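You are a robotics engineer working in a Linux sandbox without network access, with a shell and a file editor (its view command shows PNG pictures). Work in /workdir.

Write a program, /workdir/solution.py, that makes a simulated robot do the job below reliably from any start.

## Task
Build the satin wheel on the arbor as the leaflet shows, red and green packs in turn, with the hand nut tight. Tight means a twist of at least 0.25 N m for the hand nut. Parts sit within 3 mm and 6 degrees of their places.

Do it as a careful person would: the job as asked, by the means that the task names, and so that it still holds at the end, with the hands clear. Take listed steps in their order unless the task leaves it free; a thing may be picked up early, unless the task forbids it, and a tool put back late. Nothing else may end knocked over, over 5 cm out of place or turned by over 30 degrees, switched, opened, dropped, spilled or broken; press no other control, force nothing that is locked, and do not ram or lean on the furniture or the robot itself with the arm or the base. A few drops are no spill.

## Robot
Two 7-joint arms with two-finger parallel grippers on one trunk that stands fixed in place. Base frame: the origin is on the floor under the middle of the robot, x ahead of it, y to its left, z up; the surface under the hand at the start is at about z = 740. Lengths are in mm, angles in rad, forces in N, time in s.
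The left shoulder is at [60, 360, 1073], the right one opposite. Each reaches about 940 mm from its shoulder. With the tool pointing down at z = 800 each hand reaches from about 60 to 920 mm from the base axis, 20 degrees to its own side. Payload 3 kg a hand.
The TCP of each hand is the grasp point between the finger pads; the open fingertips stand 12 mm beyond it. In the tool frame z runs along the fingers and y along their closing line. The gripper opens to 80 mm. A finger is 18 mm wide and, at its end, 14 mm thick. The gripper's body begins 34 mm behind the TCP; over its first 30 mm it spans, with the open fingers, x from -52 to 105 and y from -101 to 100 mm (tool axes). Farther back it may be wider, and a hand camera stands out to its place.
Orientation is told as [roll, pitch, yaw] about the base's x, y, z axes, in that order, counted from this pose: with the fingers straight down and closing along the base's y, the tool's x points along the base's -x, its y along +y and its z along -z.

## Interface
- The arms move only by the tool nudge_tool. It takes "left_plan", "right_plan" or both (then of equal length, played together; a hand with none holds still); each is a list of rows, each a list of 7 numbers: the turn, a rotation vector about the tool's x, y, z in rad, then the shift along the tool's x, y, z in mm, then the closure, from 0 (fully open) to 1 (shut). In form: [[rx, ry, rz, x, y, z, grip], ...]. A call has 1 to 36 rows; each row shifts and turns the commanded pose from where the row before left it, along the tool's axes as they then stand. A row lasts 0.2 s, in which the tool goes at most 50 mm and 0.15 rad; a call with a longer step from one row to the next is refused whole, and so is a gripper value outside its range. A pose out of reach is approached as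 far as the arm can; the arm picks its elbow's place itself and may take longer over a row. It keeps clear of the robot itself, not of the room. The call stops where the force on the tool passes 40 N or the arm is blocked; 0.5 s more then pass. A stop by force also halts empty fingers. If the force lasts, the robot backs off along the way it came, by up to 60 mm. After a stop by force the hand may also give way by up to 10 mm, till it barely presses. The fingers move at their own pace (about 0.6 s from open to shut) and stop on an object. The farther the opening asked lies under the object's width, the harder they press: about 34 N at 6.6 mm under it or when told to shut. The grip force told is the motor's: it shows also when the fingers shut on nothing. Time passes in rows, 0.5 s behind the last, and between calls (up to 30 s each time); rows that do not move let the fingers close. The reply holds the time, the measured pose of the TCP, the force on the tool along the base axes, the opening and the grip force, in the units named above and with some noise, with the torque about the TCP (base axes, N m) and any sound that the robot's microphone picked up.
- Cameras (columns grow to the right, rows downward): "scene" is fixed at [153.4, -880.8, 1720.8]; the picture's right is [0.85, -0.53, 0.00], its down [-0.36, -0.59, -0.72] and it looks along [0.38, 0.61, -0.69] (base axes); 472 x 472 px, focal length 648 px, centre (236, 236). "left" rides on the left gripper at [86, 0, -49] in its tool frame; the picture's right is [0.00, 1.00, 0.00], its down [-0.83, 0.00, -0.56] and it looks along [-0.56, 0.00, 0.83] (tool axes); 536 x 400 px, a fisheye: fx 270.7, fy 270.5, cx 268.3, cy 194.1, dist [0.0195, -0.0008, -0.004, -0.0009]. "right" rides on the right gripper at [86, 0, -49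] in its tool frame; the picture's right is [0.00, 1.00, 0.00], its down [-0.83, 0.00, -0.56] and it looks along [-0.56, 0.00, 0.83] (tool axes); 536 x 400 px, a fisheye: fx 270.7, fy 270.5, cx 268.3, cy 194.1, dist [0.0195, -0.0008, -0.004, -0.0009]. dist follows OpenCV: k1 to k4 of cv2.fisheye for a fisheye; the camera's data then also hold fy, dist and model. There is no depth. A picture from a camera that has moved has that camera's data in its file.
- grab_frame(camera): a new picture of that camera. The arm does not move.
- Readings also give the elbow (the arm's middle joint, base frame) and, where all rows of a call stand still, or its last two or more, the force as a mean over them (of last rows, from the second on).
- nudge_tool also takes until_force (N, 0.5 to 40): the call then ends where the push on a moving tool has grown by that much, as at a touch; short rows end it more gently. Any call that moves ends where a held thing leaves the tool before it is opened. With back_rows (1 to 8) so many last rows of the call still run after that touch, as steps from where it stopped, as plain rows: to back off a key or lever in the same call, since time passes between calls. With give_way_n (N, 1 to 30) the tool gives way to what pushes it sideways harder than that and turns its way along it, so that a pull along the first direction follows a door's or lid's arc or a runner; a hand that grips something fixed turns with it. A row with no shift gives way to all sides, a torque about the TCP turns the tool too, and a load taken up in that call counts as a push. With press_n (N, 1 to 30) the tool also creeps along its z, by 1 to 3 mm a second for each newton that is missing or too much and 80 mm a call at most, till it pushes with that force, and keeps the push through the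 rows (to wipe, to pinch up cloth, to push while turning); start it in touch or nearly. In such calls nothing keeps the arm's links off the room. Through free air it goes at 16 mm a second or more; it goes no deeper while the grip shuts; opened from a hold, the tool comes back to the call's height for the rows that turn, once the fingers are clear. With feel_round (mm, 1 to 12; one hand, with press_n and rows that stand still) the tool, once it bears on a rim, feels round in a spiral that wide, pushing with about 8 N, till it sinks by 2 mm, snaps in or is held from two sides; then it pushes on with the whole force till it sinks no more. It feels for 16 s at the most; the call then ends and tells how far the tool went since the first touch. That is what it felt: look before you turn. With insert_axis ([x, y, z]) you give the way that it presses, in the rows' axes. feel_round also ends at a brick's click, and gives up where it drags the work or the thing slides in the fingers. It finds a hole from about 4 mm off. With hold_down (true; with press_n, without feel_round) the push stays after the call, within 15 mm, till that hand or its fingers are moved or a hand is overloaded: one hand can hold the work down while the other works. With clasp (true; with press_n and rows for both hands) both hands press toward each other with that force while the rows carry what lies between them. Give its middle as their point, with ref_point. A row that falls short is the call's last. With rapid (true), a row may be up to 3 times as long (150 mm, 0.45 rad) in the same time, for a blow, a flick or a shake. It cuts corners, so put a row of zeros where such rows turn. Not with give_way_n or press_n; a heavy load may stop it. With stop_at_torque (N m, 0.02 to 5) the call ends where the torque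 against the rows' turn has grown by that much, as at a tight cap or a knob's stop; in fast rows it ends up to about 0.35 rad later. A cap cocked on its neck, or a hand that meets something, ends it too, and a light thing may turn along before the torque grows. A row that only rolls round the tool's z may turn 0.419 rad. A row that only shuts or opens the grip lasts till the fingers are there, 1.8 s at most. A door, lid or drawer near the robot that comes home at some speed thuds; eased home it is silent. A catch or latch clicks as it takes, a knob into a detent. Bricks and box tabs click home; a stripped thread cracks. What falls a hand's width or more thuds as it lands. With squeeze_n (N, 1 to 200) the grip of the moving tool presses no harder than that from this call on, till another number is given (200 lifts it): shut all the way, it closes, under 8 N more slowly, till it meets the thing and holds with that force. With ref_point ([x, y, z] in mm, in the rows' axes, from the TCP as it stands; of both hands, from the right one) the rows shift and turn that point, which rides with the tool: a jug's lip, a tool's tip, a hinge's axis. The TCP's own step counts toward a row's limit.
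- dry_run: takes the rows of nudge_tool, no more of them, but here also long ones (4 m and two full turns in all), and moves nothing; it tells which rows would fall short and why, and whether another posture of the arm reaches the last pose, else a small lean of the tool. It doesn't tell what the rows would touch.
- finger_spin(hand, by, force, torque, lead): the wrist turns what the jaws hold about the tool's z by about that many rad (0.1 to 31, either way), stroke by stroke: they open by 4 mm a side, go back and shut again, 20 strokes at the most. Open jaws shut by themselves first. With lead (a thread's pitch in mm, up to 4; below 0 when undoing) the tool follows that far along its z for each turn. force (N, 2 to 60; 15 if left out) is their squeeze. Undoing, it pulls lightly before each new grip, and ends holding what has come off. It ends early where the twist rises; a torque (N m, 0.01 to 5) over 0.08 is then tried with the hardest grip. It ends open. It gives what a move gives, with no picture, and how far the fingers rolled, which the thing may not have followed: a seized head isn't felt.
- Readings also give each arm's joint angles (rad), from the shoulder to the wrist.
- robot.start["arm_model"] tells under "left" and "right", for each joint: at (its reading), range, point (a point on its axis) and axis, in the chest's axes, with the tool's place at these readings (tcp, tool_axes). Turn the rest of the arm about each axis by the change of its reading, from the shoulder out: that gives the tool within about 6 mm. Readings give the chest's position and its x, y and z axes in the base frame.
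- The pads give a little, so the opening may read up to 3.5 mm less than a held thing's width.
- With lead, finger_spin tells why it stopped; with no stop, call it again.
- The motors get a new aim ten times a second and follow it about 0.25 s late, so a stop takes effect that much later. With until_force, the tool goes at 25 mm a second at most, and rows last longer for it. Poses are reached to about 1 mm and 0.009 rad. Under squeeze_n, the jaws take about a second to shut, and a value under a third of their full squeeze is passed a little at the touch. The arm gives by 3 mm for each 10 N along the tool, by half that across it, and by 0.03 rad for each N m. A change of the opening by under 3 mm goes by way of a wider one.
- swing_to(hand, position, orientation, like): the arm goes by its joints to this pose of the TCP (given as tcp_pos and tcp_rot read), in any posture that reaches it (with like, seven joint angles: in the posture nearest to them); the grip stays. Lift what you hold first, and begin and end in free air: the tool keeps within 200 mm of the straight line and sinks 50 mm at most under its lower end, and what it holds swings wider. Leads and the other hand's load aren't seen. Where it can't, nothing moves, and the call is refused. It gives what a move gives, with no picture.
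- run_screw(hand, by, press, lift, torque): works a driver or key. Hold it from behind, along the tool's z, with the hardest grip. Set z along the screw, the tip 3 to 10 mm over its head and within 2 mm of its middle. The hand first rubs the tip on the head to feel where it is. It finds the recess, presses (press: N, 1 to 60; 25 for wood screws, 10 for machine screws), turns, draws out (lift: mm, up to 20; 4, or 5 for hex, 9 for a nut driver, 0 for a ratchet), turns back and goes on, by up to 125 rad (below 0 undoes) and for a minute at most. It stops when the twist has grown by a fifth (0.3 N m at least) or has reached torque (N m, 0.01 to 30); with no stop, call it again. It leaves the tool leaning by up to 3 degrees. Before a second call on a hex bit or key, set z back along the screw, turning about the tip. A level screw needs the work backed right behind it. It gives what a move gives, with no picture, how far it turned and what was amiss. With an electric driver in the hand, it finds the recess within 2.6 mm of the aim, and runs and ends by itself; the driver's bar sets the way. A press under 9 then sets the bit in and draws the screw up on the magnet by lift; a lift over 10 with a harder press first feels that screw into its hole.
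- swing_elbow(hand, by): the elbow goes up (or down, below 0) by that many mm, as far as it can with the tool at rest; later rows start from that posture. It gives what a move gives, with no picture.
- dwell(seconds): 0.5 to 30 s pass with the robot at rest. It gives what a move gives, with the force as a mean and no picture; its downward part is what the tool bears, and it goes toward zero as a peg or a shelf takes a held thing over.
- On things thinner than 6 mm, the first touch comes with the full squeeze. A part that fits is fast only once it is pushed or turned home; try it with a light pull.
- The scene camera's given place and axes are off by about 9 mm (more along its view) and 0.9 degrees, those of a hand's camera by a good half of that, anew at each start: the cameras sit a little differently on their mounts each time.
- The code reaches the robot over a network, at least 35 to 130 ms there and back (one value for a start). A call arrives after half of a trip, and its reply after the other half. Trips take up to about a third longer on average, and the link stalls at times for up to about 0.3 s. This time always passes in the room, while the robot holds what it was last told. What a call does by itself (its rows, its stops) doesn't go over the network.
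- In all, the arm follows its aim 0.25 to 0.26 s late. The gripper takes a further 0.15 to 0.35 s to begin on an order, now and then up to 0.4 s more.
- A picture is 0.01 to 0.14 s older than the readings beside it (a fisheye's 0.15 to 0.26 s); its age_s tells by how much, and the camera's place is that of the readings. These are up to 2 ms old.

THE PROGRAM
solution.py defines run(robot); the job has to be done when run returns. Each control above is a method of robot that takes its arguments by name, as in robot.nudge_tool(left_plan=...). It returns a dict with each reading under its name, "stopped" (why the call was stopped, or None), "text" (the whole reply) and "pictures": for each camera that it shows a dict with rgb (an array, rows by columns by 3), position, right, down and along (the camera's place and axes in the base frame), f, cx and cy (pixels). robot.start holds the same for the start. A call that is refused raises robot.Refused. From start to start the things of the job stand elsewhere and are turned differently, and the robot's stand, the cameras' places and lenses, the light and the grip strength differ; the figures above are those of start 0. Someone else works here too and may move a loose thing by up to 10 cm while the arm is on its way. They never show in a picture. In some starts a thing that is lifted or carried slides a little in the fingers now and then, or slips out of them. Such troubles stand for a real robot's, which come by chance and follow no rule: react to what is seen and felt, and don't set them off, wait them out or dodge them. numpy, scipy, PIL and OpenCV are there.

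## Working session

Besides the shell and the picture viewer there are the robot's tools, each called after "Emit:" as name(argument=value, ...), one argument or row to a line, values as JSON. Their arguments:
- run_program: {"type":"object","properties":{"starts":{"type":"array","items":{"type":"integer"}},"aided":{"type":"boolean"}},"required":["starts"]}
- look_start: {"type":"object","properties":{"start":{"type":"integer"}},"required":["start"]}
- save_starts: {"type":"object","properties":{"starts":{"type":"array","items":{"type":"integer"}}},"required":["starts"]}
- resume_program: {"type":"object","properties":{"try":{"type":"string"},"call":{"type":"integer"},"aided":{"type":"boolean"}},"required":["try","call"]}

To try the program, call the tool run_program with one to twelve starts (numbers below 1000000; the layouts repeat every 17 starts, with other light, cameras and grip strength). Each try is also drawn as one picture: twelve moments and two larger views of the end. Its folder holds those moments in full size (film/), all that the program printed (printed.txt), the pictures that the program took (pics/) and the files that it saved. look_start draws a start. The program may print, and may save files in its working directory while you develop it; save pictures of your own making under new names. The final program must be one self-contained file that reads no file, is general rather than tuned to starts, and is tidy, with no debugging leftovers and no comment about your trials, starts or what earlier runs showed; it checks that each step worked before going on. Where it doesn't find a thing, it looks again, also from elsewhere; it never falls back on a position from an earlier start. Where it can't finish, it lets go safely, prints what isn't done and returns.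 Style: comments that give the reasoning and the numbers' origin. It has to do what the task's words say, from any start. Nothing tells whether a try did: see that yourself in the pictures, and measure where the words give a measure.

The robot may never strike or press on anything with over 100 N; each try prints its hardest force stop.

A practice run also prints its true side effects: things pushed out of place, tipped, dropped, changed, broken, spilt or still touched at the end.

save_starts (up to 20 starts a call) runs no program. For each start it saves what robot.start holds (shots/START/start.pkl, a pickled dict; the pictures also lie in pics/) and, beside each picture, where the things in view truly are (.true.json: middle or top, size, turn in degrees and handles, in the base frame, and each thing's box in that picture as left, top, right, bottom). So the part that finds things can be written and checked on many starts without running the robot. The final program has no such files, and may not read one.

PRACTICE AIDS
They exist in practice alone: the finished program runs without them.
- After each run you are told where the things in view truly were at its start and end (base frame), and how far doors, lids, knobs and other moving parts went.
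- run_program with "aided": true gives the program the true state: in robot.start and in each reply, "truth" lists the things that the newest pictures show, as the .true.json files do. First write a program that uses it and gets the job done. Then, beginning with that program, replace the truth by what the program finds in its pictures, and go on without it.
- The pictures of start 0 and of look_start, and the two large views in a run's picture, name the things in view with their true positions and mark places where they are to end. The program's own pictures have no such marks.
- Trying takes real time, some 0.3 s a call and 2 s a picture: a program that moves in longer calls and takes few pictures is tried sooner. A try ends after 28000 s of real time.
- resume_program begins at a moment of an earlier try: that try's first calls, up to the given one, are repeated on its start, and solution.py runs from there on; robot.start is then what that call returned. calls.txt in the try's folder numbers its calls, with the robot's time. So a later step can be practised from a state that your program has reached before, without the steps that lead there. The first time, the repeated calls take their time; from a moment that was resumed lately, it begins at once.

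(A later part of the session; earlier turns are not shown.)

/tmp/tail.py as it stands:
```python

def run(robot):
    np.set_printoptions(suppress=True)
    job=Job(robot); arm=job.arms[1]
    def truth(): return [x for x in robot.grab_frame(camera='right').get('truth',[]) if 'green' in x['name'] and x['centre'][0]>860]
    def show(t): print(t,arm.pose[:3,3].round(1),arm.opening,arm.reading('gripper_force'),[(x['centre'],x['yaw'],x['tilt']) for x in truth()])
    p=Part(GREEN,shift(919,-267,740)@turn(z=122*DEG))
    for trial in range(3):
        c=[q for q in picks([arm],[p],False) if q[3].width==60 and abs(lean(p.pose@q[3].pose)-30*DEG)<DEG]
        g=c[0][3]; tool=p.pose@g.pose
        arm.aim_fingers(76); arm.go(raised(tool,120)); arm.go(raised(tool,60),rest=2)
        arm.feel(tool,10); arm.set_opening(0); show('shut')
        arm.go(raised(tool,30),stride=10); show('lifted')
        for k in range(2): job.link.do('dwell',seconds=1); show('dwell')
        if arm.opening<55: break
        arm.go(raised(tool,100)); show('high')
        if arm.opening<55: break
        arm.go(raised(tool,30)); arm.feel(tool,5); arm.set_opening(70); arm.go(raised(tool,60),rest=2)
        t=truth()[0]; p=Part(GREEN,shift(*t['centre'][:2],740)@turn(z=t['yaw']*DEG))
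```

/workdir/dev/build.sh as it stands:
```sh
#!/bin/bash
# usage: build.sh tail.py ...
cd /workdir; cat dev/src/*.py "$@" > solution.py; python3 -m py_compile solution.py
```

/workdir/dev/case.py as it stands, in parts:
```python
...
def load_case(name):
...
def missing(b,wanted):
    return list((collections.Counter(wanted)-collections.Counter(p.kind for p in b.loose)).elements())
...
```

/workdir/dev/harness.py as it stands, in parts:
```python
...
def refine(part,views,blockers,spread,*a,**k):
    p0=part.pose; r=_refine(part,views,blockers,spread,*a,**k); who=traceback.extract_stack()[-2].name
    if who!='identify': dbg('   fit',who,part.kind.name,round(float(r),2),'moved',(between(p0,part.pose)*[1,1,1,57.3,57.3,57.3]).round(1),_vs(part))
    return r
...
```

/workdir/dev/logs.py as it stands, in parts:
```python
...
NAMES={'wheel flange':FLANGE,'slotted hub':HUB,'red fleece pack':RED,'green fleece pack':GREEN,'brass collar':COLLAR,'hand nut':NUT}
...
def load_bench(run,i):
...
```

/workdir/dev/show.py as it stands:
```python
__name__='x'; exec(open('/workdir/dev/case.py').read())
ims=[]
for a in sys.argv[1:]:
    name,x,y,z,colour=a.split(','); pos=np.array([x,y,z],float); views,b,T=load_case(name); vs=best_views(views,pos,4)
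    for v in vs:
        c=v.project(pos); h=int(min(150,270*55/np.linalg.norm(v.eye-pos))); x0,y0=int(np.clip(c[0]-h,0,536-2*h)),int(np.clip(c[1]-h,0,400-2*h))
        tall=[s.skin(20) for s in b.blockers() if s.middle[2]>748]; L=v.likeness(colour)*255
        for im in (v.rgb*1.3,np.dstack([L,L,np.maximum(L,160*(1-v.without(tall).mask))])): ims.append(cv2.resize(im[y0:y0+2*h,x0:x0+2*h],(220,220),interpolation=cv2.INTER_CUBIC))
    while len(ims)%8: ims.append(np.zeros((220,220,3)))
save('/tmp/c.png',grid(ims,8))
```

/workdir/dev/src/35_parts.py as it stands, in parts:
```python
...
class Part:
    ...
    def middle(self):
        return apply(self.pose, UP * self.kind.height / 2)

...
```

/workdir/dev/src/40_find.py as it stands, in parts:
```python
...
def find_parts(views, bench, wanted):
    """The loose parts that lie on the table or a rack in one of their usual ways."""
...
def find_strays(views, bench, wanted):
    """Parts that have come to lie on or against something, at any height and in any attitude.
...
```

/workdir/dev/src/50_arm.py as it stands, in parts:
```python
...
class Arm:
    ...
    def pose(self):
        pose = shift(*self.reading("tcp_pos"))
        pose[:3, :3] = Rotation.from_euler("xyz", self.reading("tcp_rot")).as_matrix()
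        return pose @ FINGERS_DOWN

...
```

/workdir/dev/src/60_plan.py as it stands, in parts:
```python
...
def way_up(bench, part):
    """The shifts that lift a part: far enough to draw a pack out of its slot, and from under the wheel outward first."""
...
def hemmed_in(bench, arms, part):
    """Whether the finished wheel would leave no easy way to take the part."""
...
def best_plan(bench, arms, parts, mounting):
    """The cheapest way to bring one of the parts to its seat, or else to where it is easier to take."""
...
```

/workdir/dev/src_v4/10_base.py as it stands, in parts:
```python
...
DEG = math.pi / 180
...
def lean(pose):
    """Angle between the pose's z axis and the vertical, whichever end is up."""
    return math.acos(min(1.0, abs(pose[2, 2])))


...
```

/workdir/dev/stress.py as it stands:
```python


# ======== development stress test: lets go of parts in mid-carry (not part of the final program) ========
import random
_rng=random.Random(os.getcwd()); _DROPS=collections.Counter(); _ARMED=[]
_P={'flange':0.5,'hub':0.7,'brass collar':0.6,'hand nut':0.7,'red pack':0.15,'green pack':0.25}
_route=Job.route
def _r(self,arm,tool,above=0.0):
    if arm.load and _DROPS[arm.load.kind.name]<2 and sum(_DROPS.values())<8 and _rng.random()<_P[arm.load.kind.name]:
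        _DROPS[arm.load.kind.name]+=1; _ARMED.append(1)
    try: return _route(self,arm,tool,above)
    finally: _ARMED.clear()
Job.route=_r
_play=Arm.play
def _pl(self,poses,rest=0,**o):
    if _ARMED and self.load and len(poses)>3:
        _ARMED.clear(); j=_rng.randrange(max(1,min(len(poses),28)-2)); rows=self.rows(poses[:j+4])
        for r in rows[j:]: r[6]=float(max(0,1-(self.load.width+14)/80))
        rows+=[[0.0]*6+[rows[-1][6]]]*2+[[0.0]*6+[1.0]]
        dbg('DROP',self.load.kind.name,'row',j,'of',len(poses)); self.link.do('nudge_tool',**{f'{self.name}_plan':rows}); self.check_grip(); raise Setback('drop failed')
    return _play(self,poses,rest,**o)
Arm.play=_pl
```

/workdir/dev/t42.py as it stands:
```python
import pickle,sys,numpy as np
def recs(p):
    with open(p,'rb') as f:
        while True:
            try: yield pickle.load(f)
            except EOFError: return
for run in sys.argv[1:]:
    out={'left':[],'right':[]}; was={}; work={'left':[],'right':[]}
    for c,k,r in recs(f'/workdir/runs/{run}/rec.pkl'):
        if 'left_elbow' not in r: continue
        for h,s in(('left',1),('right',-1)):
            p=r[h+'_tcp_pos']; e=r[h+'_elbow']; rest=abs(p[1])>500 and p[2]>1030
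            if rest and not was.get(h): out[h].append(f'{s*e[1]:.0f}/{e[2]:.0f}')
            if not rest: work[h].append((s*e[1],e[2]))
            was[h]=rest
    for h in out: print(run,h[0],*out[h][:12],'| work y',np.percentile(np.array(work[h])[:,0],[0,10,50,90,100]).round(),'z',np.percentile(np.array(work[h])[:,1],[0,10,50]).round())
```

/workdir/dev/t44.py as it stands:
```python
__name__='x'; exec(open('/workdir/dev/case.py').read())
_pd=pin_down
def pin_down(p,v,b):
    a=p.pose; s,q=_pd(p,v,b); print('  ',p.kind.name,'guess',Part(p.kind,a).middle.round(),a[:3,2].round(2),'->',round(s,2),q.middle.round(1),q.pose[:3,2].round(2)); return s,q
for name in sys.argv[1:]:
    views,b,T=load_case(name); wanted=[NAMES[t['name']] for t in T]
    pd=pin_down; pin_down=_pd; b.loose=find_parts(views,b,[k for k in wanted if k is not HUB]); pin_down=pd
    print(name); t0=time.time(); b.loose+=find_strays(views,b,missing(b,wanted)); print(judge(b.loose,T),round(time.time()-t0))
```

```bash
cd /workdir; grep -h "SETBACK" runs/01[1-8]*/debug.txt | grep -v drop | cut -c1-130 | sort | uniq -c | sort -rn | head -20; cat > dev/t45.py <<'EOF'
__name__='x'; exec(open('/workdir/dev/case.py').read())
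_,arms,_,_=load_bench('019_start39',0)
for name in sys.argv[1:]:
    views,b,T=load_case(name); wanted=[NAMES[t['name']] for t in T]
    b.loose=find_parts(views,b,wanted); n=len(b.loose); b.loose+=find_strays(views,b,missing(b,wanted))
    for p in b.loose[n:]:
        t0=time.time(); pl=best_plan(b,arms,[p],False)
        print(name,p.kind.name,p.middle.round(),round(lean(p.pose)/DEG),'hemmed',hemmed_in(b,arms,p),pl and (pl.arm.name,pl.grasp.width,round(lean(p.pose@pl.grasp.pose)/DEG),round(lean(pl.place.pose@pl.grasp.pose)/DEG),[m[:3,3].round() for m in way_up(b,p)]),round(time.time()-t0,1))
EOF
export OMP_NUM_THREADS=1; python3 dev/t45.py 019_start38_5 019_start34_8 019_start36_4 016_start7_2 019_start38_1 019_start35_5
```

```text
     12 SETBACK no hand nut is seen ['<module>', 'run', 'run', 'build', 'advance']
     11 SETBACK there is no way to take the red pack ['<module>', 'run', 'run', 'build', 'advance']
      7 SETBACK the green pack is not held as it should be ['travel', 'route', 'go', 'play', 'check_grip']
      7 SETBACK no pack can be reached to turn the wheel by ['run', 'build', 'advance', '_t', 'turn_wheel']
      6 SETBACK the red pack has slid too far to be put on ['run', 'run', 'build', 'advance', 'mount']
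      5 SETBACK there is no way to take the green pack ['<module>', 'run', 'run', 'build', 'advance']
      4 SETBACK the green pack has slid too far to be put on ['run', 'run', 'build', 'advance', 'mount']
      3 SETBACK the right arm has no free way ['look_again', 'free_hand', 'put_down', 'travel', 'route']
      3 SETBACK the red pack is not in the fingers ['travel', 'route', 'go', 'play', 'check_grip']
      2 SETBACK the red pack could not be mounted ['_run_code', '<module>', 'run', 'run', 'build']
      2 SETBACK the hand nut is not held along the tool's axis ['build', 'advance', 'carry_out', 'mount', 'screw_on']
      2 SETBACK the hand nut could not be mounted ['_run_code', '<module>', 'run', 'run', 'build']
      2 SETBACK the green pack is not held as it should be ['_tk', 'take', 'go', 'play', 'check_grip']
      1 SETBACK the hub's slots are not seen ['run', 'run', 'build', 'look_again', 'read_wheel']
      1 SETBACK the hub is not in the fingers ['_tk', 'take', 'go', 'play', 'check_grip']
      1 SETBACK the hand nut is not tight ['run', 'build', 'advance', 'mount', 'screw_on']
      1 SETBACK the hand nut is not in the fingers ['travel', 'route', 'go', 'play', 'check_grip']
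      1 SETBACK the hand nut is not held as it should be ['travel', 'route', 'go', 'play', 'check_grip']
      1 SETBACK the green pack may not stand as it should ['<module>', 'run', 'run', 'build', 'advance']
      1 SETBACK the green pack is not in the fingers ['travel', 'route', 'go', 'play', 'check_grip']
019_start38_5 hub [606. 369. 777.] 90 hemmed False ('left', 58, 42, 48, [array([ 0.,  0., 45.])]) 0.2
019_start34_8 flange [688.  45. 837.] 1 hemmed True ('right', 58, 1, 0, [array([ 0.,  0., 45.])]) 0.8
019_start36_4 green pack [676. -28. 854.] 1 hemmed True ('right', 16.0, 1, 0, [array([ 0.,  0., 45.])]) 0.1
016_start7_2 brass collar [851. 176. 753.] 3 hemmed False None 0.4
016_start7_2 hand nut [687.   0. 758.] 39 hemmed True None 0.7
019_start38_1 flange [613.  -6. 745.] 0 hemmed False ('right', 58, 0, 0, [array([ 0.,  0., 45.])]) 0.5
019_start35_5 green pack [ 641. -179.  759.] 0 hemmed False ('right', 16.0, 0, 0, [array([ 0.,  0., 45.])]) 0.2
```

```bash
cd /workdir; sed -i "s/if who!='identify': dbg/if who not in('identify','pin_down'): dbg/" dev/harness.py; dev/build.sh dev/harness.py dev/stress.py
```

```text
(no output)
```

Emit:
run_program(
  starts=[40,41,42,44,45,47],
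  aided=true,
)

```text
start 40: the program ran to its end; ended at 1594 s after 937 calls; force stops 0; side effects: none; picture: runs/021_start40/film.png
truly, at the start (base frame, mm): wheel flange middle [516.0, 217.0, 745.0], turned 124.0 degrees; wheel flange middle [561.0, -11.0, 745.0], turned -90.0 degrees; slotted hub middle [779.0, -33.0, 760.0], turned 167.0 degrees; red fleece pack middle [436.0, 296.0, 760.0], turned 153.0 degrees; red fleece pack middle [775.0, 223.0, 760.0], turned -37.0 degrees; red fleece pack middle [637.0, 198.0, 760.0], turned 97.0 degrees; red fleece pack middle [508.0, 411.0, 760.0], turned 89.0 degrees; green fleece pack middle [632.0, -208.0, 768.0], turned -176.0 degrees; green fleece pack middle [464.0, -188.0, 760.0], turned 20.0 degrees; green fleece pack middle [539.0, -292.0, 760.0], turned -51.0 degrees; green fleece pack middle [776.0, -159.0, 760.0], turned 92.0 degrees; brass collar middle [669.0, -71.0, 746.0], turned -126.0 degrees; hand nut middle [785.0, 110.0, 753.0], turned 67.0 degrees; pack rack middle [635.0, -230.0, 748.0], turned -90.0 degrees; pack rack middle [635.0, 390.0, 748.0], turned -90.0 degrees
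truly, at the end (base frame, mm): wheel flange middle [670.0, 80.0, 790.0], turned 155.0 degrees; wheel flange middle [670.0, 80.0, 840.0], turned -93.0 degrees; slotted hub middle [670.0, 80.0, 815.0], turned -89.0 degrees; red fleece pack middle [671.0, 33.0, 814.0], turned -89.0 degrees; red fleece pack middle [718.0, 82.0, 814.0], turned 1.0 degrees; red fleece pack middle [622.0, 79.0, 814.0], turned -179.0 degrees; red fleece pack middle [669.0, 128.0, 814.0], turned 91.0 degrees; green fleece pack middle [705.0, 48.0, 814.0], turned -44.0 degrees; green fleece pack middle [636.0, 114.0, 814.0], turned 136.0 degrees; green fleece pack middle [703.0, 115.0, 814.0], turned 46.0 degrees; green fleece pack middle [637.0, 46.0, 814.0], turned -134.0 degrees; brass collar middle [670.0, 80.0, 851.0], turned -123.0 degrees; hand nut middle [670.0, 80.0, 870.0], turned 145.0 degrees; pack rack middle [635.0, 390.0, 748.0], turned -90.0 degrees
Setback: the flange is not in the fingers.
Setback: the red pack is not in the fingers.
Setback: the red pack has shifted in the fingers.
Setback: the green pack is not in the fingers.
Setback: the flange is not in the fingers.
Setback: the hand nut is not in the fingers.
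The wheel is built and the hand nut is tight.
cpu 91 calls 937

start 41: the program ran to its end; ended at 775 s after 536 calls; force stops 0; side effects: none; picture: runs/021_start41/film.png
truly, at the start (base frame, mm): wheel flange middle [517.0, 427.0, 745.0], turned 12.0 degrees; wheel flange middle [635.0, -87.0, 745.0], turned 84.0 degrees; slotted hub middle [755.0, 209.0, 760.0], turned -77.0 degrees; red fleece pack middle [723.0, 544.0, 760.0], turned 177.0 degrees; red fleece pack middle [554.0, 237.0, 760.0], turned 97.0 degrees; red fleece pack middle [684.0, 203.0, 760.0], turned 106.0 degrees; red fleece pack middle [472.0, 216.0, 760.0], turned 6.0 degrees; green fleece pack middle [731.0, -71.0, 760.0], turned -131.0 degrees; green fleece pack middle [844.0, -220.0, 760.0], turned 38.0 degrees; green fleece pack middle [465.0, -155.0, 760.0], turned 11.0 degrees; green fleece pack middle [426.0, -55.0, 760.0], turned 130.0 degrees; brass collar middle [525.0, 141.0, 746.0], turned 24.0 degrees; hand nut middle [509.0, -28.0, 753.0], turned 35.0 degrees; pack rack middle [635.0, -230.0, 748.0], turned -90.0 degrees; leaflet middle [940.0, 84.0, 873.0], turned -95.0 degrees; pack rack middle [635.0, 390.0, 748.0], turned -90.0 degrees
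truly, at the end (base frame, mm): wheel flange middle [603.0, 231.0, 745.0], turned -46.0 degrees; wheel flange middle [670.0, 80.0, 790.0], turned 83.0 degrees; slotted hub middle [696.0, 169.0, 769.0], turned -110.0 degrees; red fleece pack middle [723.0, 544.0, 760.0], turned 177.0 degrees; red fleece pack middle [554.0, 237.0, 760.0], turned 97.0 degrees; red fleece pack middle [672.0, 227.0, 760.0], turned 102.0 degrees; red fleece pack middle [472.0, 216.0, 760.0], turned 6.0 degrees; green fleece pack middle [731.0, -71.0, 760.0], turned -131.0 degrees; green fleece pack middle [844.0, -220.0, 760.0], turned 38.0 degrees; green fleece pack middle [465.0, -155.0, 760.0], turned 11.0 degrees; green fleece pack middle [426.0, -55.0, 760.0], turned 130.0 degrees; brass collar middle [525.0, 141.0, 746.0], turned 24.0 degrees; hand nut middle [509.0, -28.0, 753.0], turned 35.0 degrees; leaflet middle [952.0, 81.0, 873.0], turned -98.0 degrees; pack rack middle [635.0, 390.0, 748.0], turned -90.0 degrees; pack rack middle [635.0, -230.0, 748.0], turned -90.0 degrees
Setback: the flange is not in the fingers.
Setback: the flange is not in the fingers.
Setback: the hub is not in the fingers.
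Setback: the hub is not in the fingers.
Setback: no hub is seen.
Setback: no hub is seen.
harness quit ('no hub is seen',)
cpu 95 calls 536

start 42: the program ran to its end; ended at 899 s after 587 calls; force stops 0; side effects: none; picture: runs/021_start42/film.png
truly, at the start (base frame, mm): wheel flange middle [793.0, -100.0, 745.0], turned -77.0 degrees; wheel flange middle [572.0, -205.0, 745.0], turned -157.0 degrees; slotted hub middle [819.0, 276.0, 760.0], turned 116.0 degrees; red fleece pack middle [553.0, 97.0, 760.0], turned 168.0 degrees; red fleece pack middle [790.0, 155.0, 760.0], turned -147.0 degrees; red fleece pack middle [542.0, 283.0, 767.0], turned 144.0 degrees; red fleece pack middle [695.0, 389.0, 760.0], turned 25.0 degrees; green fleece pack middle [759.0, -381.0, 760.0], turned -11.0 degrees; green fleece pack middle [757.0, -230.0, 760.0], turned 115.0 degrees; green fleece pack middle [668.0, -220.0, 760.0], turned 152.0 degrees; green fleece pack middle [728.0, -496.0, 760.0], turned -161.0 degrees; brass collar middle [456.0, 0.0, 746.0], turned 36.0 degrees; hand nut middle [568.0, -39.0, 753.0], turned -132.0 degrees; pack rack middle [568.0, 238.0, 748.0], turned -124.0 degrees; pack rack middle [635.0, -380.0, 748.0], turned -90.0 degrees
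truly, at the end (base frame, mm): wheel flange middle [562.0, 2.0, 745.0], turned 17.0 degrees; wheel flange middle [572.0, -205.0, 745.0], turned -157.0 degrees; slotted hub middle [819.0, 276.0, 760.0], turned 116.0 degrees; red fleece pack middle [553.0, 97.0, 760.0], turned 168.0 degrees; red fleece pack middle [790.0, 155.0, 760.0], turned -147.0 degrees; red fleece pack middle [542.0, 283.0, 767.0], turned 144.0 degrees; red fleece pack middle [695.0, 389.0, 760.0], turned 25.0 degrees; green fleece pack middle [759.0, -381.0, 760.0], turned -11.0 degrees; green fleece pack middle [757.0, -230.0, 760.0], turned 115.0 degrees; green fleece pack middle [450.0, -270.0, 760.0], turned 0.0 degrees; green fleece pack middle [728.0, -496.0, 760.0], turned -161.0 degrees; brass collar middle [456.0, 0.0, 746.0], turned 36.0 degrees; hand nut middle [477.0, -104.0, 753.0], turned -146.0 degrees; pack rack middle [568.0, 238.0, 748.0], turned -124.0 degrees; leaflet middle [960.0, -53.0, 873.0], turned -88.0 degrees; pack rack middle [635.0, -380.0, 748.0], turned -90.0 degrees
Setback: the flange is not in the fingers.
Setback: the hand nut is not in the fingers.
Setback: the hand nut is not in the fingers.
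Setback: the green pack is not in the fingers.
Setback: the green pack is not in the fingers.
Setback: the flange is not in the fingers.
harness quit ('the flange is not in the fingers',)
cpu 88 calls 587

start 44: the program ran to its end; ended at 582 s after 399 calls; force stops 0; side effects: none; picture: runs/021_start44/film.png
truly, at the start (base frame, mm): wheel flange middle [524.0, 217.0, 745.0], turned -20.0 degrees; wheel flange middle [626.0, -89.0, 745.0], turned -107.0 degrees; slotted hub middle [484.0, -10.0, 760.0], turned 163.0 degrees; red fleece pack middle [823.0, 156.0, 760.0], turned -1.0 degrees; red fleece pack middle [717.0, 318.0, 760.0], turned -108.0 degrees; red fleece pack middle [571.0, 452.0, 760.0], turned 174.0 degrees; red fleece pack middle [722.0, 222.0, 760.0], turned -82.0 degrees; green fleece pack middle [566.0, -427.0, 760.0], turned -93.0 degrees; green fleece pack middle [432.0, -86.0, 760.0], turned -29.0 degrees; green fleece pack middle [638.0, -303.0, 768.0], turned 137.0 degrees; green fleece pack middle [732.0, -431.0, 760.0], turned 143.0 degrees; brass collar middle [733.0, -96.0, 746.0], turned 83.0 degrees; hand nut middle [811.0, -341.0, 753.0], turned -30.0 degrees; pack rack middle [635.0, 340.0, 748.0], turned -90.0 degrees; pack rack middle [649.0, -243.0, 748.0], turned -64.0 degrees
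truly, at the end (base frame, mm): wheel flange middle [670.0, 31.0, 790.0], turned -102.0 degrees; wheel flange middle [626.0, -89.0, 745.0], turned -107.0 degrees; slotted hub middle [546.0, -3.0, 769.0], turned 110.0 degrees; red fleece pack middle [823.0, 156.0, 760.0], turned -1.0 degrees; red fleece pack middle [717.0, 318.0, 760.0], turned -108.0 degrees; red fleece pack middle [571.0, 452.0, 760.0], turned 174.0 degrees; red fleece pack middle [722.0, 222.0, 760.0], turned -82.0 degrees; green fleece pack middle [566.0, -427.0, 760.0], turned -93.0 degrees; green fleece pack middle [432.0, -86.0, 760.0], turned -29.0 degrees; green fleece pack middle [638.0, -303.0, 768.0], turned 137.0 degrees; green fleece pack middle [732.0, -431.0, 760.0], turned 143.0 degrees; brass collar middle [733.0, -96.0, 746.0], turned 83.0 degrees; hand nut middle [811.0, -341.0, 753.0], turned -30.0 degrees; pack rack middle [649.0, -243.0, 748.0], turned -64.0 degrees; leaflet middle [971.0, -25.0, 873.0], turned -92.0 degrees; pack rack middle [635.0, 340.0, 748.0], turned -90.0 degrees
Setback: the hub is not in the fingers.
Setback: the hub is not in the fingers.
Setback: no hub is seen.
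Setback: no hub is seen.
harness quit ('no hub is seen',)
cpu 70 calls 399

start 45: the program ran to its end; ended at 768 s after 518 calls; force stops 0; side effects: none; picture: runs/021_start45/film.png
truly, at the start (base frame, mm): wheel flange middle [434.0, 81.0, 745.0], turned -179.0 degrees; wheel flange middle [763.0, -282.0, 745.0], turned -166.0 degrees; slotted hub middle [538.0, -76.0, 760.0], turned -126.0 degrees; red fleece pack middle [508.0, 131.0, 760.0], turned -134.0 degrees; red fleece pack middle [783.0, 57.0, 760.0], turned -58.0 degrees; red fleece pack middle [535.0, 315.0, 760.0], turned -140.0 degrees; red fleece pack middle [626.0, 73.0, 760.0], turned 130.0 degrees; green fleece pack middle [710.0, -396.0, 760.0], turned 108.0 degrees; green fleece pack middle [763.0, -371.0, 760.0], turned 86.0 degrees; green fleece pack middle [783.0, -146.0, 760.0], turned 58.0 degrees; green fleece pack middle [524.0, -402.0, 760.0], turned -124.0 degrees; brass collar middle [774.0, -68.0, 746.0], turned -1.0 degrees; hand nut middle [570.0, -190.0, 753.0], turned -151.0 degrees; pack rack middle [635.0, 240.0, 748.0], turned -90.0 degrees
truly, at the end (base frame, mm): wheel flange middle [434.0, 81.0, 745.0], turned -179.0 degrees; wheel flange middle [763.0, -282.0, 745.0], turned -166.0 degrees; slotted hub middle [459.0, -61.0, 760.0], turned -16.0 degrees; red fleece pack middle [508.0, 131.0, 760.0], turned -134.0 degrees; red fleece pack middle [783.0, 57.0, 760.0], turned -58.0 degrees; red fleece pack middle [535.0, 315.0, 760.0], turned -140.0 degrees; red fleece pack middle [624.0, 127.0, 752.0], turned -171.0 degrees; green fleece pack middle [710.0, -396.0, 760.0], turned 108.0 degrees; green fleece pack middle [763.0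, -371.0, 760.0], turned 86.0 degrees; green fleece pack middle [599.0, -69.0, 756.0], turned 47.0 degrees; green fleece pack middle [524.0, -402.0, 760.0], turned -124.0 degrees; brass collar middle [664.0, 91.0, 746.0], turned 4.0 degrees; hand nut middle [570.0, -190.0, 753.0], turned -151.0 degrees; leaflet middle [948.0, -125.0, 873.0], turned -84.0 degrees; pack rack middle [635.0, -380.0, 748.0], turned -90.0 degrees; pack rack middle [635.0, 240.0, 748.0], turned -90.0 degrees
Setback: the brass collar is not in the fingers.
Setback: the green pack is not in the fingers.
Setback: the hub is not in the fingers.
Setback: the hub is not in the fingers.
Setback: there is no way to take the green pack.
Setback: there is no way to take the green pack.
harness quit ('there is no way to take the green pack',)
cpu 91 calls 518

start 47: the program ran to its end; ended at 1823 s after 1130 calls; force stops 0; side effects: none; picture: runs/021_start47/film.png
truly, at the start (base frame, mm): wheel flange middle [500.0, 268.0, 745.0], turned 120.0 degrees; wheel flange middle [558.0, -121.0, 745.0], turned 37.0 degrees; slotted hub middle [562.0, 5.0, 760.0], turned 124.0 degrees; red fleece pack middle [639.0, 193.0, 760.0], turned -127.0 degrees; red fleece pack middle [497.0, 455.0, 760.0], turned -94.0 degrees; red fleece pack middle [581.0, 264.0, 760.0], turned -100.0 degrees; red fleece pack middle [776.0, 393.0, 760.0], turned -48.0 degrees; green fleece pack middle [826.0, -3.0, 760.0], turned 14.0 degrees; green fleece pack middle [819.0, -204.0, 760.0], turned -3.0 degrees; green fleece pack middle [733.0, -56.0, 760.0], turned -18.0 degrees; green fleece pack middle [919.0, -267.0, 760.0], turned 122.0 degrees; brass collar middle [822.0, 181.0, 746.0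], turned -117.0 degrees; hand nut middle [738.0, 213.0, 753.0], turned 50.0 degrees; pack rack middle [685.0, -230.0, 748.0], turned -90.0 degrees; pack rack middle [685.0, 390.0, 748.0], turned -90.0 degrees
truly, at the end (base frame, mm): wheel flange middle [720.0, 80.0, 840.0], turned 117.0 degrees; wheel flange middle [720.0, 80.0, 790.0], turned 23.0 degrees; slotted hub middle [720.0, 80.0, 815.0], turned 44.0 degrees; red fleece pack middle [672.0, 80.0, 814.0], turned 179.0 degrees; red fleece pack middle [768.0, 80.0, 814.0], turned -1.0 degrees; red fleece pack middle [719.0, 32.0, 814.0], turned -91.0 degrees; red fleece pack middle [721.0, 128.0, 814.0], turned 89.0 degrees; green fleece pack middle [686.0, 46.0, 814.0], turned -136.0 degrees; green fleece pack middle [686.0, 114.0, 814.0], turned 135.0 degrees; green fleece pack middle [754.0, 114.0, 814.0], turned 44.0 degrees; green fleece pack middle [753.0, 46.0, 814.0], turned -46.0 degrees; brass collar middle [720.0, 80.0, 851.0], turned -122.0 degrees; hand nut middle [720.0, 80.0, 870.0], turned 152.0 degrees; pack rack middle [685.0, 390.0, 748.0], turned -90.0 degrees
Setback: the green pack is not in the fingers.
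Setback: the flange is not in the fingers.
Setback: the green pack is not in the fingers.
Setback: the green pack is not in the fingers.
Setback: the green pack is not in the fingers.
Setback: the flange is not in the fingers.
Setback: the hand nut is not in the fingers.
Setback: the hand nut is not where it should be.
Setback: the hand nut is not in the fingers.
The wheel is built and the hand nut is tight.
cpu 108 calls 1130
```

```bash
cd /workdir; export OMP_NUM_THREADS=1; cat dev/mkcases.py; python3 dev/mkcases.py $(ls runs | grep ^021) | tail -8; for s in 41 42 44 45; do echo == $s; grep -E "PLAN|TURN|SETBACK|DROP" runs/021_start$s/debug.txt | cut -c1-120; done; grep swing runs/021_start40/debug.txt | head -5 | cut -c1-300
```

```text
exec(open('/workdir/dev/logs.py').read())
import os
for run in sys.argv[1:]:
    V,arms,arbor,_=cal_views('runs/'+run); looks=[]; groups=[]
    leaflet=find_leaflet(V[:26])
    for l in open(f'runs/{run}/debug.txt'):
        w=l.split()
        if len(w)>1 and w[1]=='look': looks.append(int(w[0]))
        if l.startswith('SETBACK'): looks=[]
        if l.startswith('STOCK'): groups.append(looks[-19:] if groups else [0]+looks); looks=[]
    for i,g in enumerate(groups):
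        vs=[v for v in V if v.n in g]; T=[]
        for v in vs[::-1]:
            for t in v.truth or []:
                if not any(u['name']==t['name'] and np.linalg.norm(np.subtract(u['centre'],t['centre']))<6 for u in T): T.append(t)
        pickle.dump(dict(views=[(cv2.imencode('.png',v.rgb.astype(np.uint8))[1],v.hand,v.tool,v.opening) for v in vs],cams={h:a.camera.__dict__ for h,a in arms.items()},arbor=arbor,leaflet=leaflet,truth=T),open(f'dev/cases/{run}_{i}.pkl','wb'))
    print(run,len(groups),flush=True)
021_start40 7
021_start41 7
021_start42 7
021_start44 5
021_start45 7
021_start47 10
== 41
PLAN flange [516. 427. 745.] left mount [670.  80. 785.] slot None w 58 74 tilt 0 0
DROP flange row 2 of 14
SETBACK the flange is not in the fingers ['_r', 'route', 'go', '_pl', 'check_grip']
PLAN flange [539. 374. 745.] left mount [670.  80. 785.] slot None w 58 74 tilt 0 0
DROP flange row 6 of 14
SETBACK the flange is not in the fingers ['_r', 'route', 'go', '_pl', 'check_grip']
PLAN flange [635. -87. 745.] right mount [670.  80. 785.] slot None w 58 74 tilt 0 0
PLAN hub [755. 209. 760.] left mount [670.  80. 795.] slot None w 58 74 tilt 0 0
DROP hub row 4 of 8
SETBACK the hub is not in the fingers ['_r', 'route', 'go', '_pl', 'check_grip']
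PLAN hub [780. 239. 760.] left mount [670.  80. 795.] slot None w 58 74 tilt 0 0
DROP hub row 6 of 9
SETBACK the hub is not in the fingers ['_r', 'route', 'go', '_pl', 'check_grip']
SETBACK no hub is seen ['<module>', 'run', 'run', 'build', 'advance']
SETBACK no hub is seen ['<module>', 'run', 'run', 'build', 'advance']
SETBACK no hub is seen ['<module>', 'run', 'run', 'build', 'advance']
== 42
PLAN flange [ 794. -100.  745.] right restage [ 450. -120.  740.] slot None w 58 74 tilt 0 0
DROP flange row 9 of 15
SETBACK the flange is not in the fingers ['_r', 'route', 'go', '_pl', 'check_grip']
PLAN hand nut [567. -39. 753.] left restage [ 450. -120.  740.] slot None w 42 58 tilt 0 0
DROP hand nut row 0 of 6
SETBACK the hand nut is not in the fingers ['_r', 'route', 'go', '_pl', 'check_grip']
PLAN hand nut [571. -38. 753.] left restage [ 450. -120.  740.] slot None w 42 52 tilt 0 0
DROP hand nut row 3 of 6
SETBACK the hand nut is not in the fingers ['_r', 'route', 'go', '_pl', 'check_grip']
PLAN green pack [ 669. -220.  760.] right restage [450.  90. 740.] slot None w 16.0 32.0 tilt 0 0
DROP green pack row 1 of 13
SETBACK the green pack is not in the fingers ['_r', 'route', 'go', '_pl', 'check_grip']
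PLAN flange [ 577. -109.  745.] right restage [450.  90. 740.] slot None w 58 74 tilt 0 0
PLAN green pack [ 669. -220.  759.] right restage [ 450. -270.  740.] slot None w 16.0 32.0 tilt 0 0
DROP green pack row 1 of 21
SETBACK the green pack is not in the fingers ['_r', 'route', 'go', '_pl', 'check_grip']
PLAN green pack [ 659. -225.  760.] right restage [ 450. -270.  740.] slot None w 16.0 32.0 tilt 0 0
PLAN flange [448.  90. 745.] right mount [670. -70. 785.] slot None w 58 74 tilt 0 0
DROP flange row 4 of 10
SETBACK the flange is not in the fingers ['_r', 'route', 'go', '_pl', 'check_grip']
PLAN flange [562.   9. 745.] right mount [670. -70. 785.] slot None w 58 74 tilt 0 0
SETBACK the flange is not in the fingers ['route', 'go', '_pl', 'play', 'check_grip']
== 44
PLAN flange [523. 217. 745.] left mount [670.  30. 785.] slot None w 58 74 tilt 0 0
PLAN hub [484. -11. 760.] right mount [670.  30. 795.] slot None w 58 74 tilt 0 0
DROP hub row 6 of 9
SETBACK the hub is not in the fingers ['_r', 'route', 'go', '_pl', 'check_grip']
PLAN hub [541.  22. 760.] right mount [670.  30. 795.] slot None w 58 74 tilt 0 0
DROP hub row 4 of 8
SETBACK the hub is not in the fingers ['_r', 'route', 'go', '_pl', 'check_grip']
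SETBACK no hub is seen ['<module>', 'run', 'run', 'build', 'advance']
SETBACK no hub is seen ['<module>', 'run', 'run', 'build', 'advance']
SETBACK no hub is seen ['<module>', 'run', 'run', 'build', 'advance']
== 45
PLAN brass collar [774. -68. 746.] right restage [450. -30. 740.] slot None w 32 48 tilt 0 0
DROP brass collar row 4 of 14
SETBACK the brass collar is not in the fingers ['_r', 'route', 'go', '_pl', 'check_grip']
PLAN green pack [ 783. -147.  759.] right restage [450. -30. 740.] slot None w 16.0 32.0 tilt 0 0
DROP green pack row 6 of 14
SETBACK the green pack is not in the fingers ['_r', 'route', 'go', '_pl', 'check_grip']
PLAN hub [537. -76. 760.] right restage [450. -60. 740.] slot None w 58 74 tilt 0 0
DROP hub row 5 of 13
SETBACK the hub is not in the fingers ['_r', 'route', 'go', '_pl', 'check_grip']
PLAN hub [496. -68. 760.] right restage [450. -60. 740.] slot None w 58 74 tilt 0 0
DROP hub row 9 of 13
SETBACK the hub is not in the fingers ['_r', 'route', 'go', '_pl', 'check_grip']
SETBACK there is no way to take the green pack ['run', 'run', 'build', 'advance', 'make_room']
SETBACK there is no way to take the green pack ['run', 'run', 'build', 'advance', 'make_room']
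SETBACK there is no way to take the green pack ['run', 'run', 'build', 'advance', 'make_room']
3 swing r 4.8 0 [459.7, -520.9, 1052.7] [0.0, -0.002, 0.0] F [0.2, 0.8, -0.6] w 80.1 {'hand': 'right', 'by': 326.6} ['right hand out of reach, approached as far as the arm can: row 1']
28 swing l 34.0 0 [460.1, 520.6, 1050.1] [0.0, 0.003, -0.003] F [-1.0, 0.7, 0.1] w 80.0 {'hand': 'left', 'by': 326.6} ['left hand out of reach, approached as far as the arm can: row 1']
70 swing r 92.2 0 [462.7, -520.6, 1052.2] [0.002, 0.0, 0.004] F [-0.4, 0.0, 0.0] w 80.1 {'hand': 'right', 'by': 326.6} ['right hand out of reach, approached as far as the arm can: row 1']
108 swing l 160.8 0 [461.2, 519.2, 1051.6] [0.002, 0.002, 0.001] F [0.2, 0.2, -0.3] w 55.5 {'hand': 'left', 'by': 326.6} ['left hand out of reach, approached as far as the arm can: row 1']
118 swing l 180.3 0 [461.5, 519.0, 1051.5] [-0.002, -0.005, -0.002] F [0.5, -0.6, 0.5] w 55.5 {'hand': 'left', 'by': 326.6} ['left hand out of reach, approached as far as the arm can: row 1']
```

```bash
cd /workdir; export OMP_NUM_THREADS=1; python3 dev/case.py '021*' | grep -v "^[0-9_a-z]* | [0-9]*s | stray [a-z ]*$"; python3 dev/t44.py 021_start41_4 021_start44_2 | cut -c1-130; python3 dev/show.py 021_start41_4,696,169,769,grey 021_start44_2,546,-3,769,grey 021_start45_4,599,-69,756,green; python3 dev/t42.py 021_start40 021_start47 | cut -c1-400
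```

```text
021_start41_4 | 12s | MISSING hub[696, 169, 769] tilt 90
021_start41_5 | 11s | MISSING hub[696, 169, 769] tilt 90
021_start41_6 | 13s | MISSING hub[696, 169, 769] tilt 90
021_start44_2 | 10s | MISSING hub[546, -3, 769] tilt 90
021_start44_3 | 11s | MISSING hub[546, -3, 769] tilt 90
021_start44_4 | 11s | MISSING hub[546, -3, 769] tilt 90
43 cases; seconds [ 8. 11. 13.]
021_start41_4
   hub guess [687. 134. 765.] [0. 0. 1.] -> 0.51 [685.7 135.7 770.5] [-0. -0.  1.]
   hub guess [691. 136. 765.] [ 0.1   0.1  -0.99] -> 0.52 [689.4 135.2 770.5] [-0. -0.  1.]
   hub guess [690. 141. 766.] [-0.    0.34 -0.94] -> 0.31 [689.2 140.3 762.6] [ 0.06 -0.26  0.96]
   hub guess [693. 137. 766.] [ 0.21  0.16 -0.96] -> 0.43 [691.7 136.7 763.5] [-0.16 -0.05  0.99]
   hub guess [ 618. -601.  725.] [0. 0. 1.] -> -0.26 [ 616.5 -600.2  724.8] [0.04 0.16 0.99]
   hub guess [ 622. -610.  726.] [ 0.19 -0.31 -0.93] -> -0.3 [ 622.2 -608.3  723.7] [-0.26  0.31  0.92]
   hub guess [ 626. -616.  730.] [ 0.42 -0.54 -0.73] -> -0.3 [ 623.9 -617.9  727.1] [-0.32  0.63  0.7 ]
   hub guess [ 621. -609.  726.] [ 0.15 -0.24 -0.96] -> -0.31 [ 621.1 -609.8  722.1] [-0.2   0.3   0.93]
   hub guess [ 404. -565.  835.] [0. 0. 1.] -> 0.22 [ 403.5 -567.7  760. ] [ 0. -0.  1.]
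   hub guess [ 407. -571.  836.] [ 0.19 -0.31 -0.93] -> 0.14 [ 408.5 -573.   836.4] [-0.2   0.31  0.93]
   hub guess [ 410. -576.  840.] [ 0.42 -0.54 -0.73] -> 0.16 [ 410.2 -578.6  840.5] [-0.38  0.52  0.77]
   hub guess [ 406. -570.  836.] [ 0.15 -0.24 -0.96] -> 0.22 [ 406.4 -568.2  760. ] [-0.  0.  1.]
['MISSING hub[696, 169, 769] tilt 90'] 4
021_start44_2
   hub guess [542.  -7. 765.] [0. 0. 1.] -> 0.56 [538.1  -7.3 760. ] [0. 0. 1.]
   hub guess [530.  -8. 763.] [-0.8  -0.26  0.54] -> 0.08 [536.3  -8.3 764.3] [-0.88 -0.3   0.36]
   hub guess [544.  -5. 765.] [ 0.1   0.1  -0.99] -> 0.53 [543.3  -6.4 762. ] [-0.14 -0.1   0.98]
   hub guess [546.  -4. 766.] [ 0.21  0.16 -0.96] -> 0.51 [544.9  -4.4 764. ] [-0.18 -0.15  0.97]
['MISSING hub[546, -3, 769] tilt 90'] 3
021_start40 l 338/1398 277/1389 486/1367 221/1366 291/1391 246/1379 269/1387 264/1384 519/1350 518/1351 494/1360 492/1364 | work y [ 35. 104. 308. 416. 515.] z [1098. 1173. 1271.]
021_start40 r 403/1392 227/1368 352/1397 315/1394 340/1400 368/1399 336/1397 374/1397 340/1401 492/1366 494/1365 490/1364 | work y [101. 121. 247. 344. 482.] z [1092. 1166. 1251.]
021_start47 l 334/1400 296/1394 253/1382 366/1399 289/1392 242/1378 532/1341 494/1364 185/1342 230/1372 314/1395 356/1398 | work y [ 58. 204. 336. 425. 503.] z [1072. 1160. 1243.]
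021_start47 r 391/1396 224/1366 231/1370 497/1366 494/1364 506/1359 212/1361 360/1398 330/1396 439/1386 348/1400 308/1393 | work y [ 31. 146. 308. 412. 521.] z [1036. 1084. 1265.]
```

View /tmp/c.png

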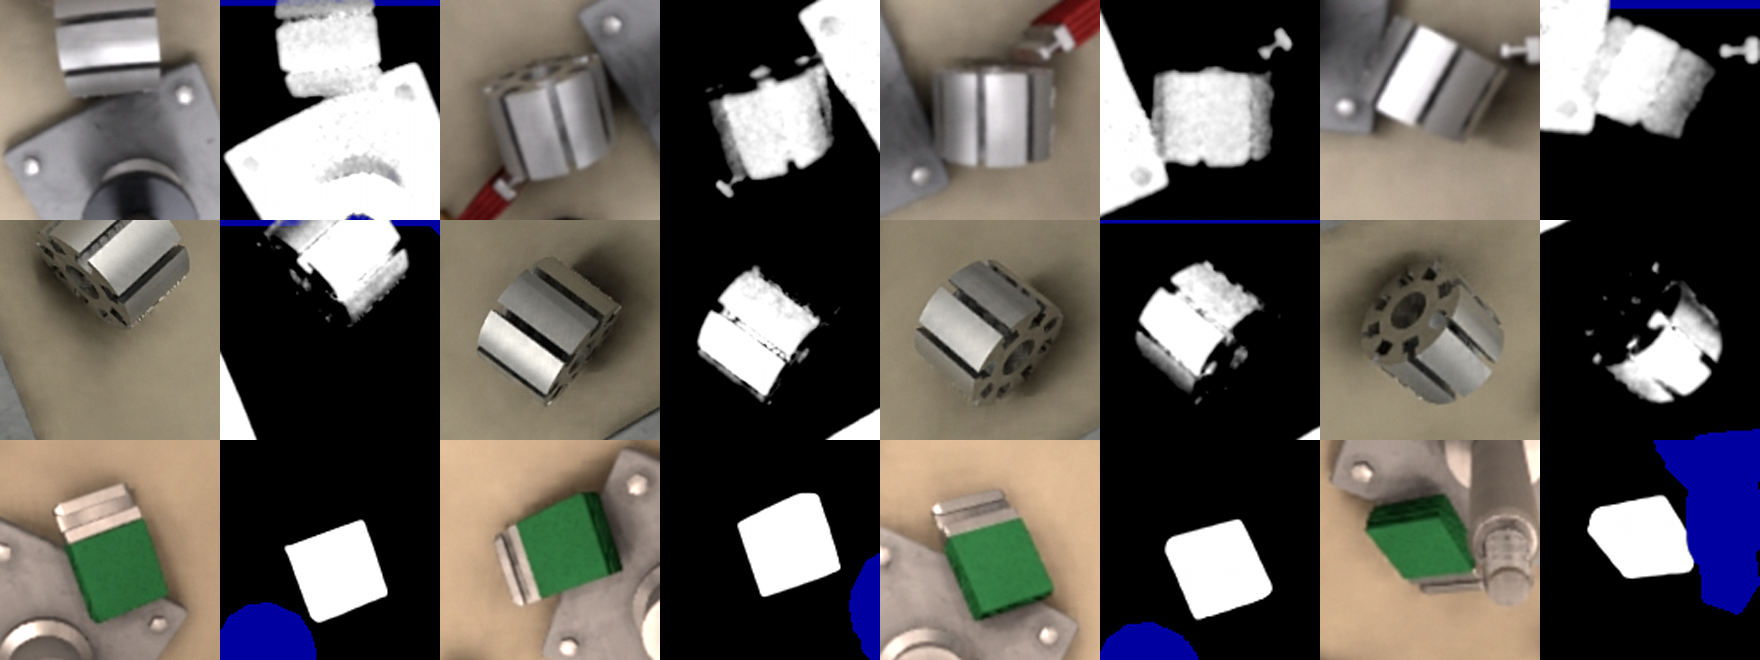

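```bash
cd /workdir; cat dev/t42.py
```

```text
import pickle,sys,numpy as np
def recs(p):
    with open(p,'rb') as f:
        while True:
            try: yield pickle.load(f)
            except EOFError: return
for run in sys.argv[1:]:
    out={'left':[],'right':[]}; was={}; work={'left':[],'right':[]}
    for c,k,r in recs(f'/workdir/runs/{run}/rec.pkl'):
        if 'left_elbow' not in r: continue
        for h,s in(('left',1),('right',-1)):
            p=r[h+'_tcp_pos']; e=r[h+'_elbow']; rest=abs(p[1])>500 and p[2]>1030
            if rest and not was.get(h): out[h].append(f'{s*e[1]:.0f}/{e[2]:.0f}')
            if not rest: work[h].append((s*e[1],e[2]))
            was[h]=rest
    for h in out: print(run,h[0],*out[h][:12],'| work y',np.percentile(np.array(work[h])[:,0],[0,10,50,90,100]).round(),'z',np.percentile(np.array(work[h])[:,1],[0,10,50]).round())
```

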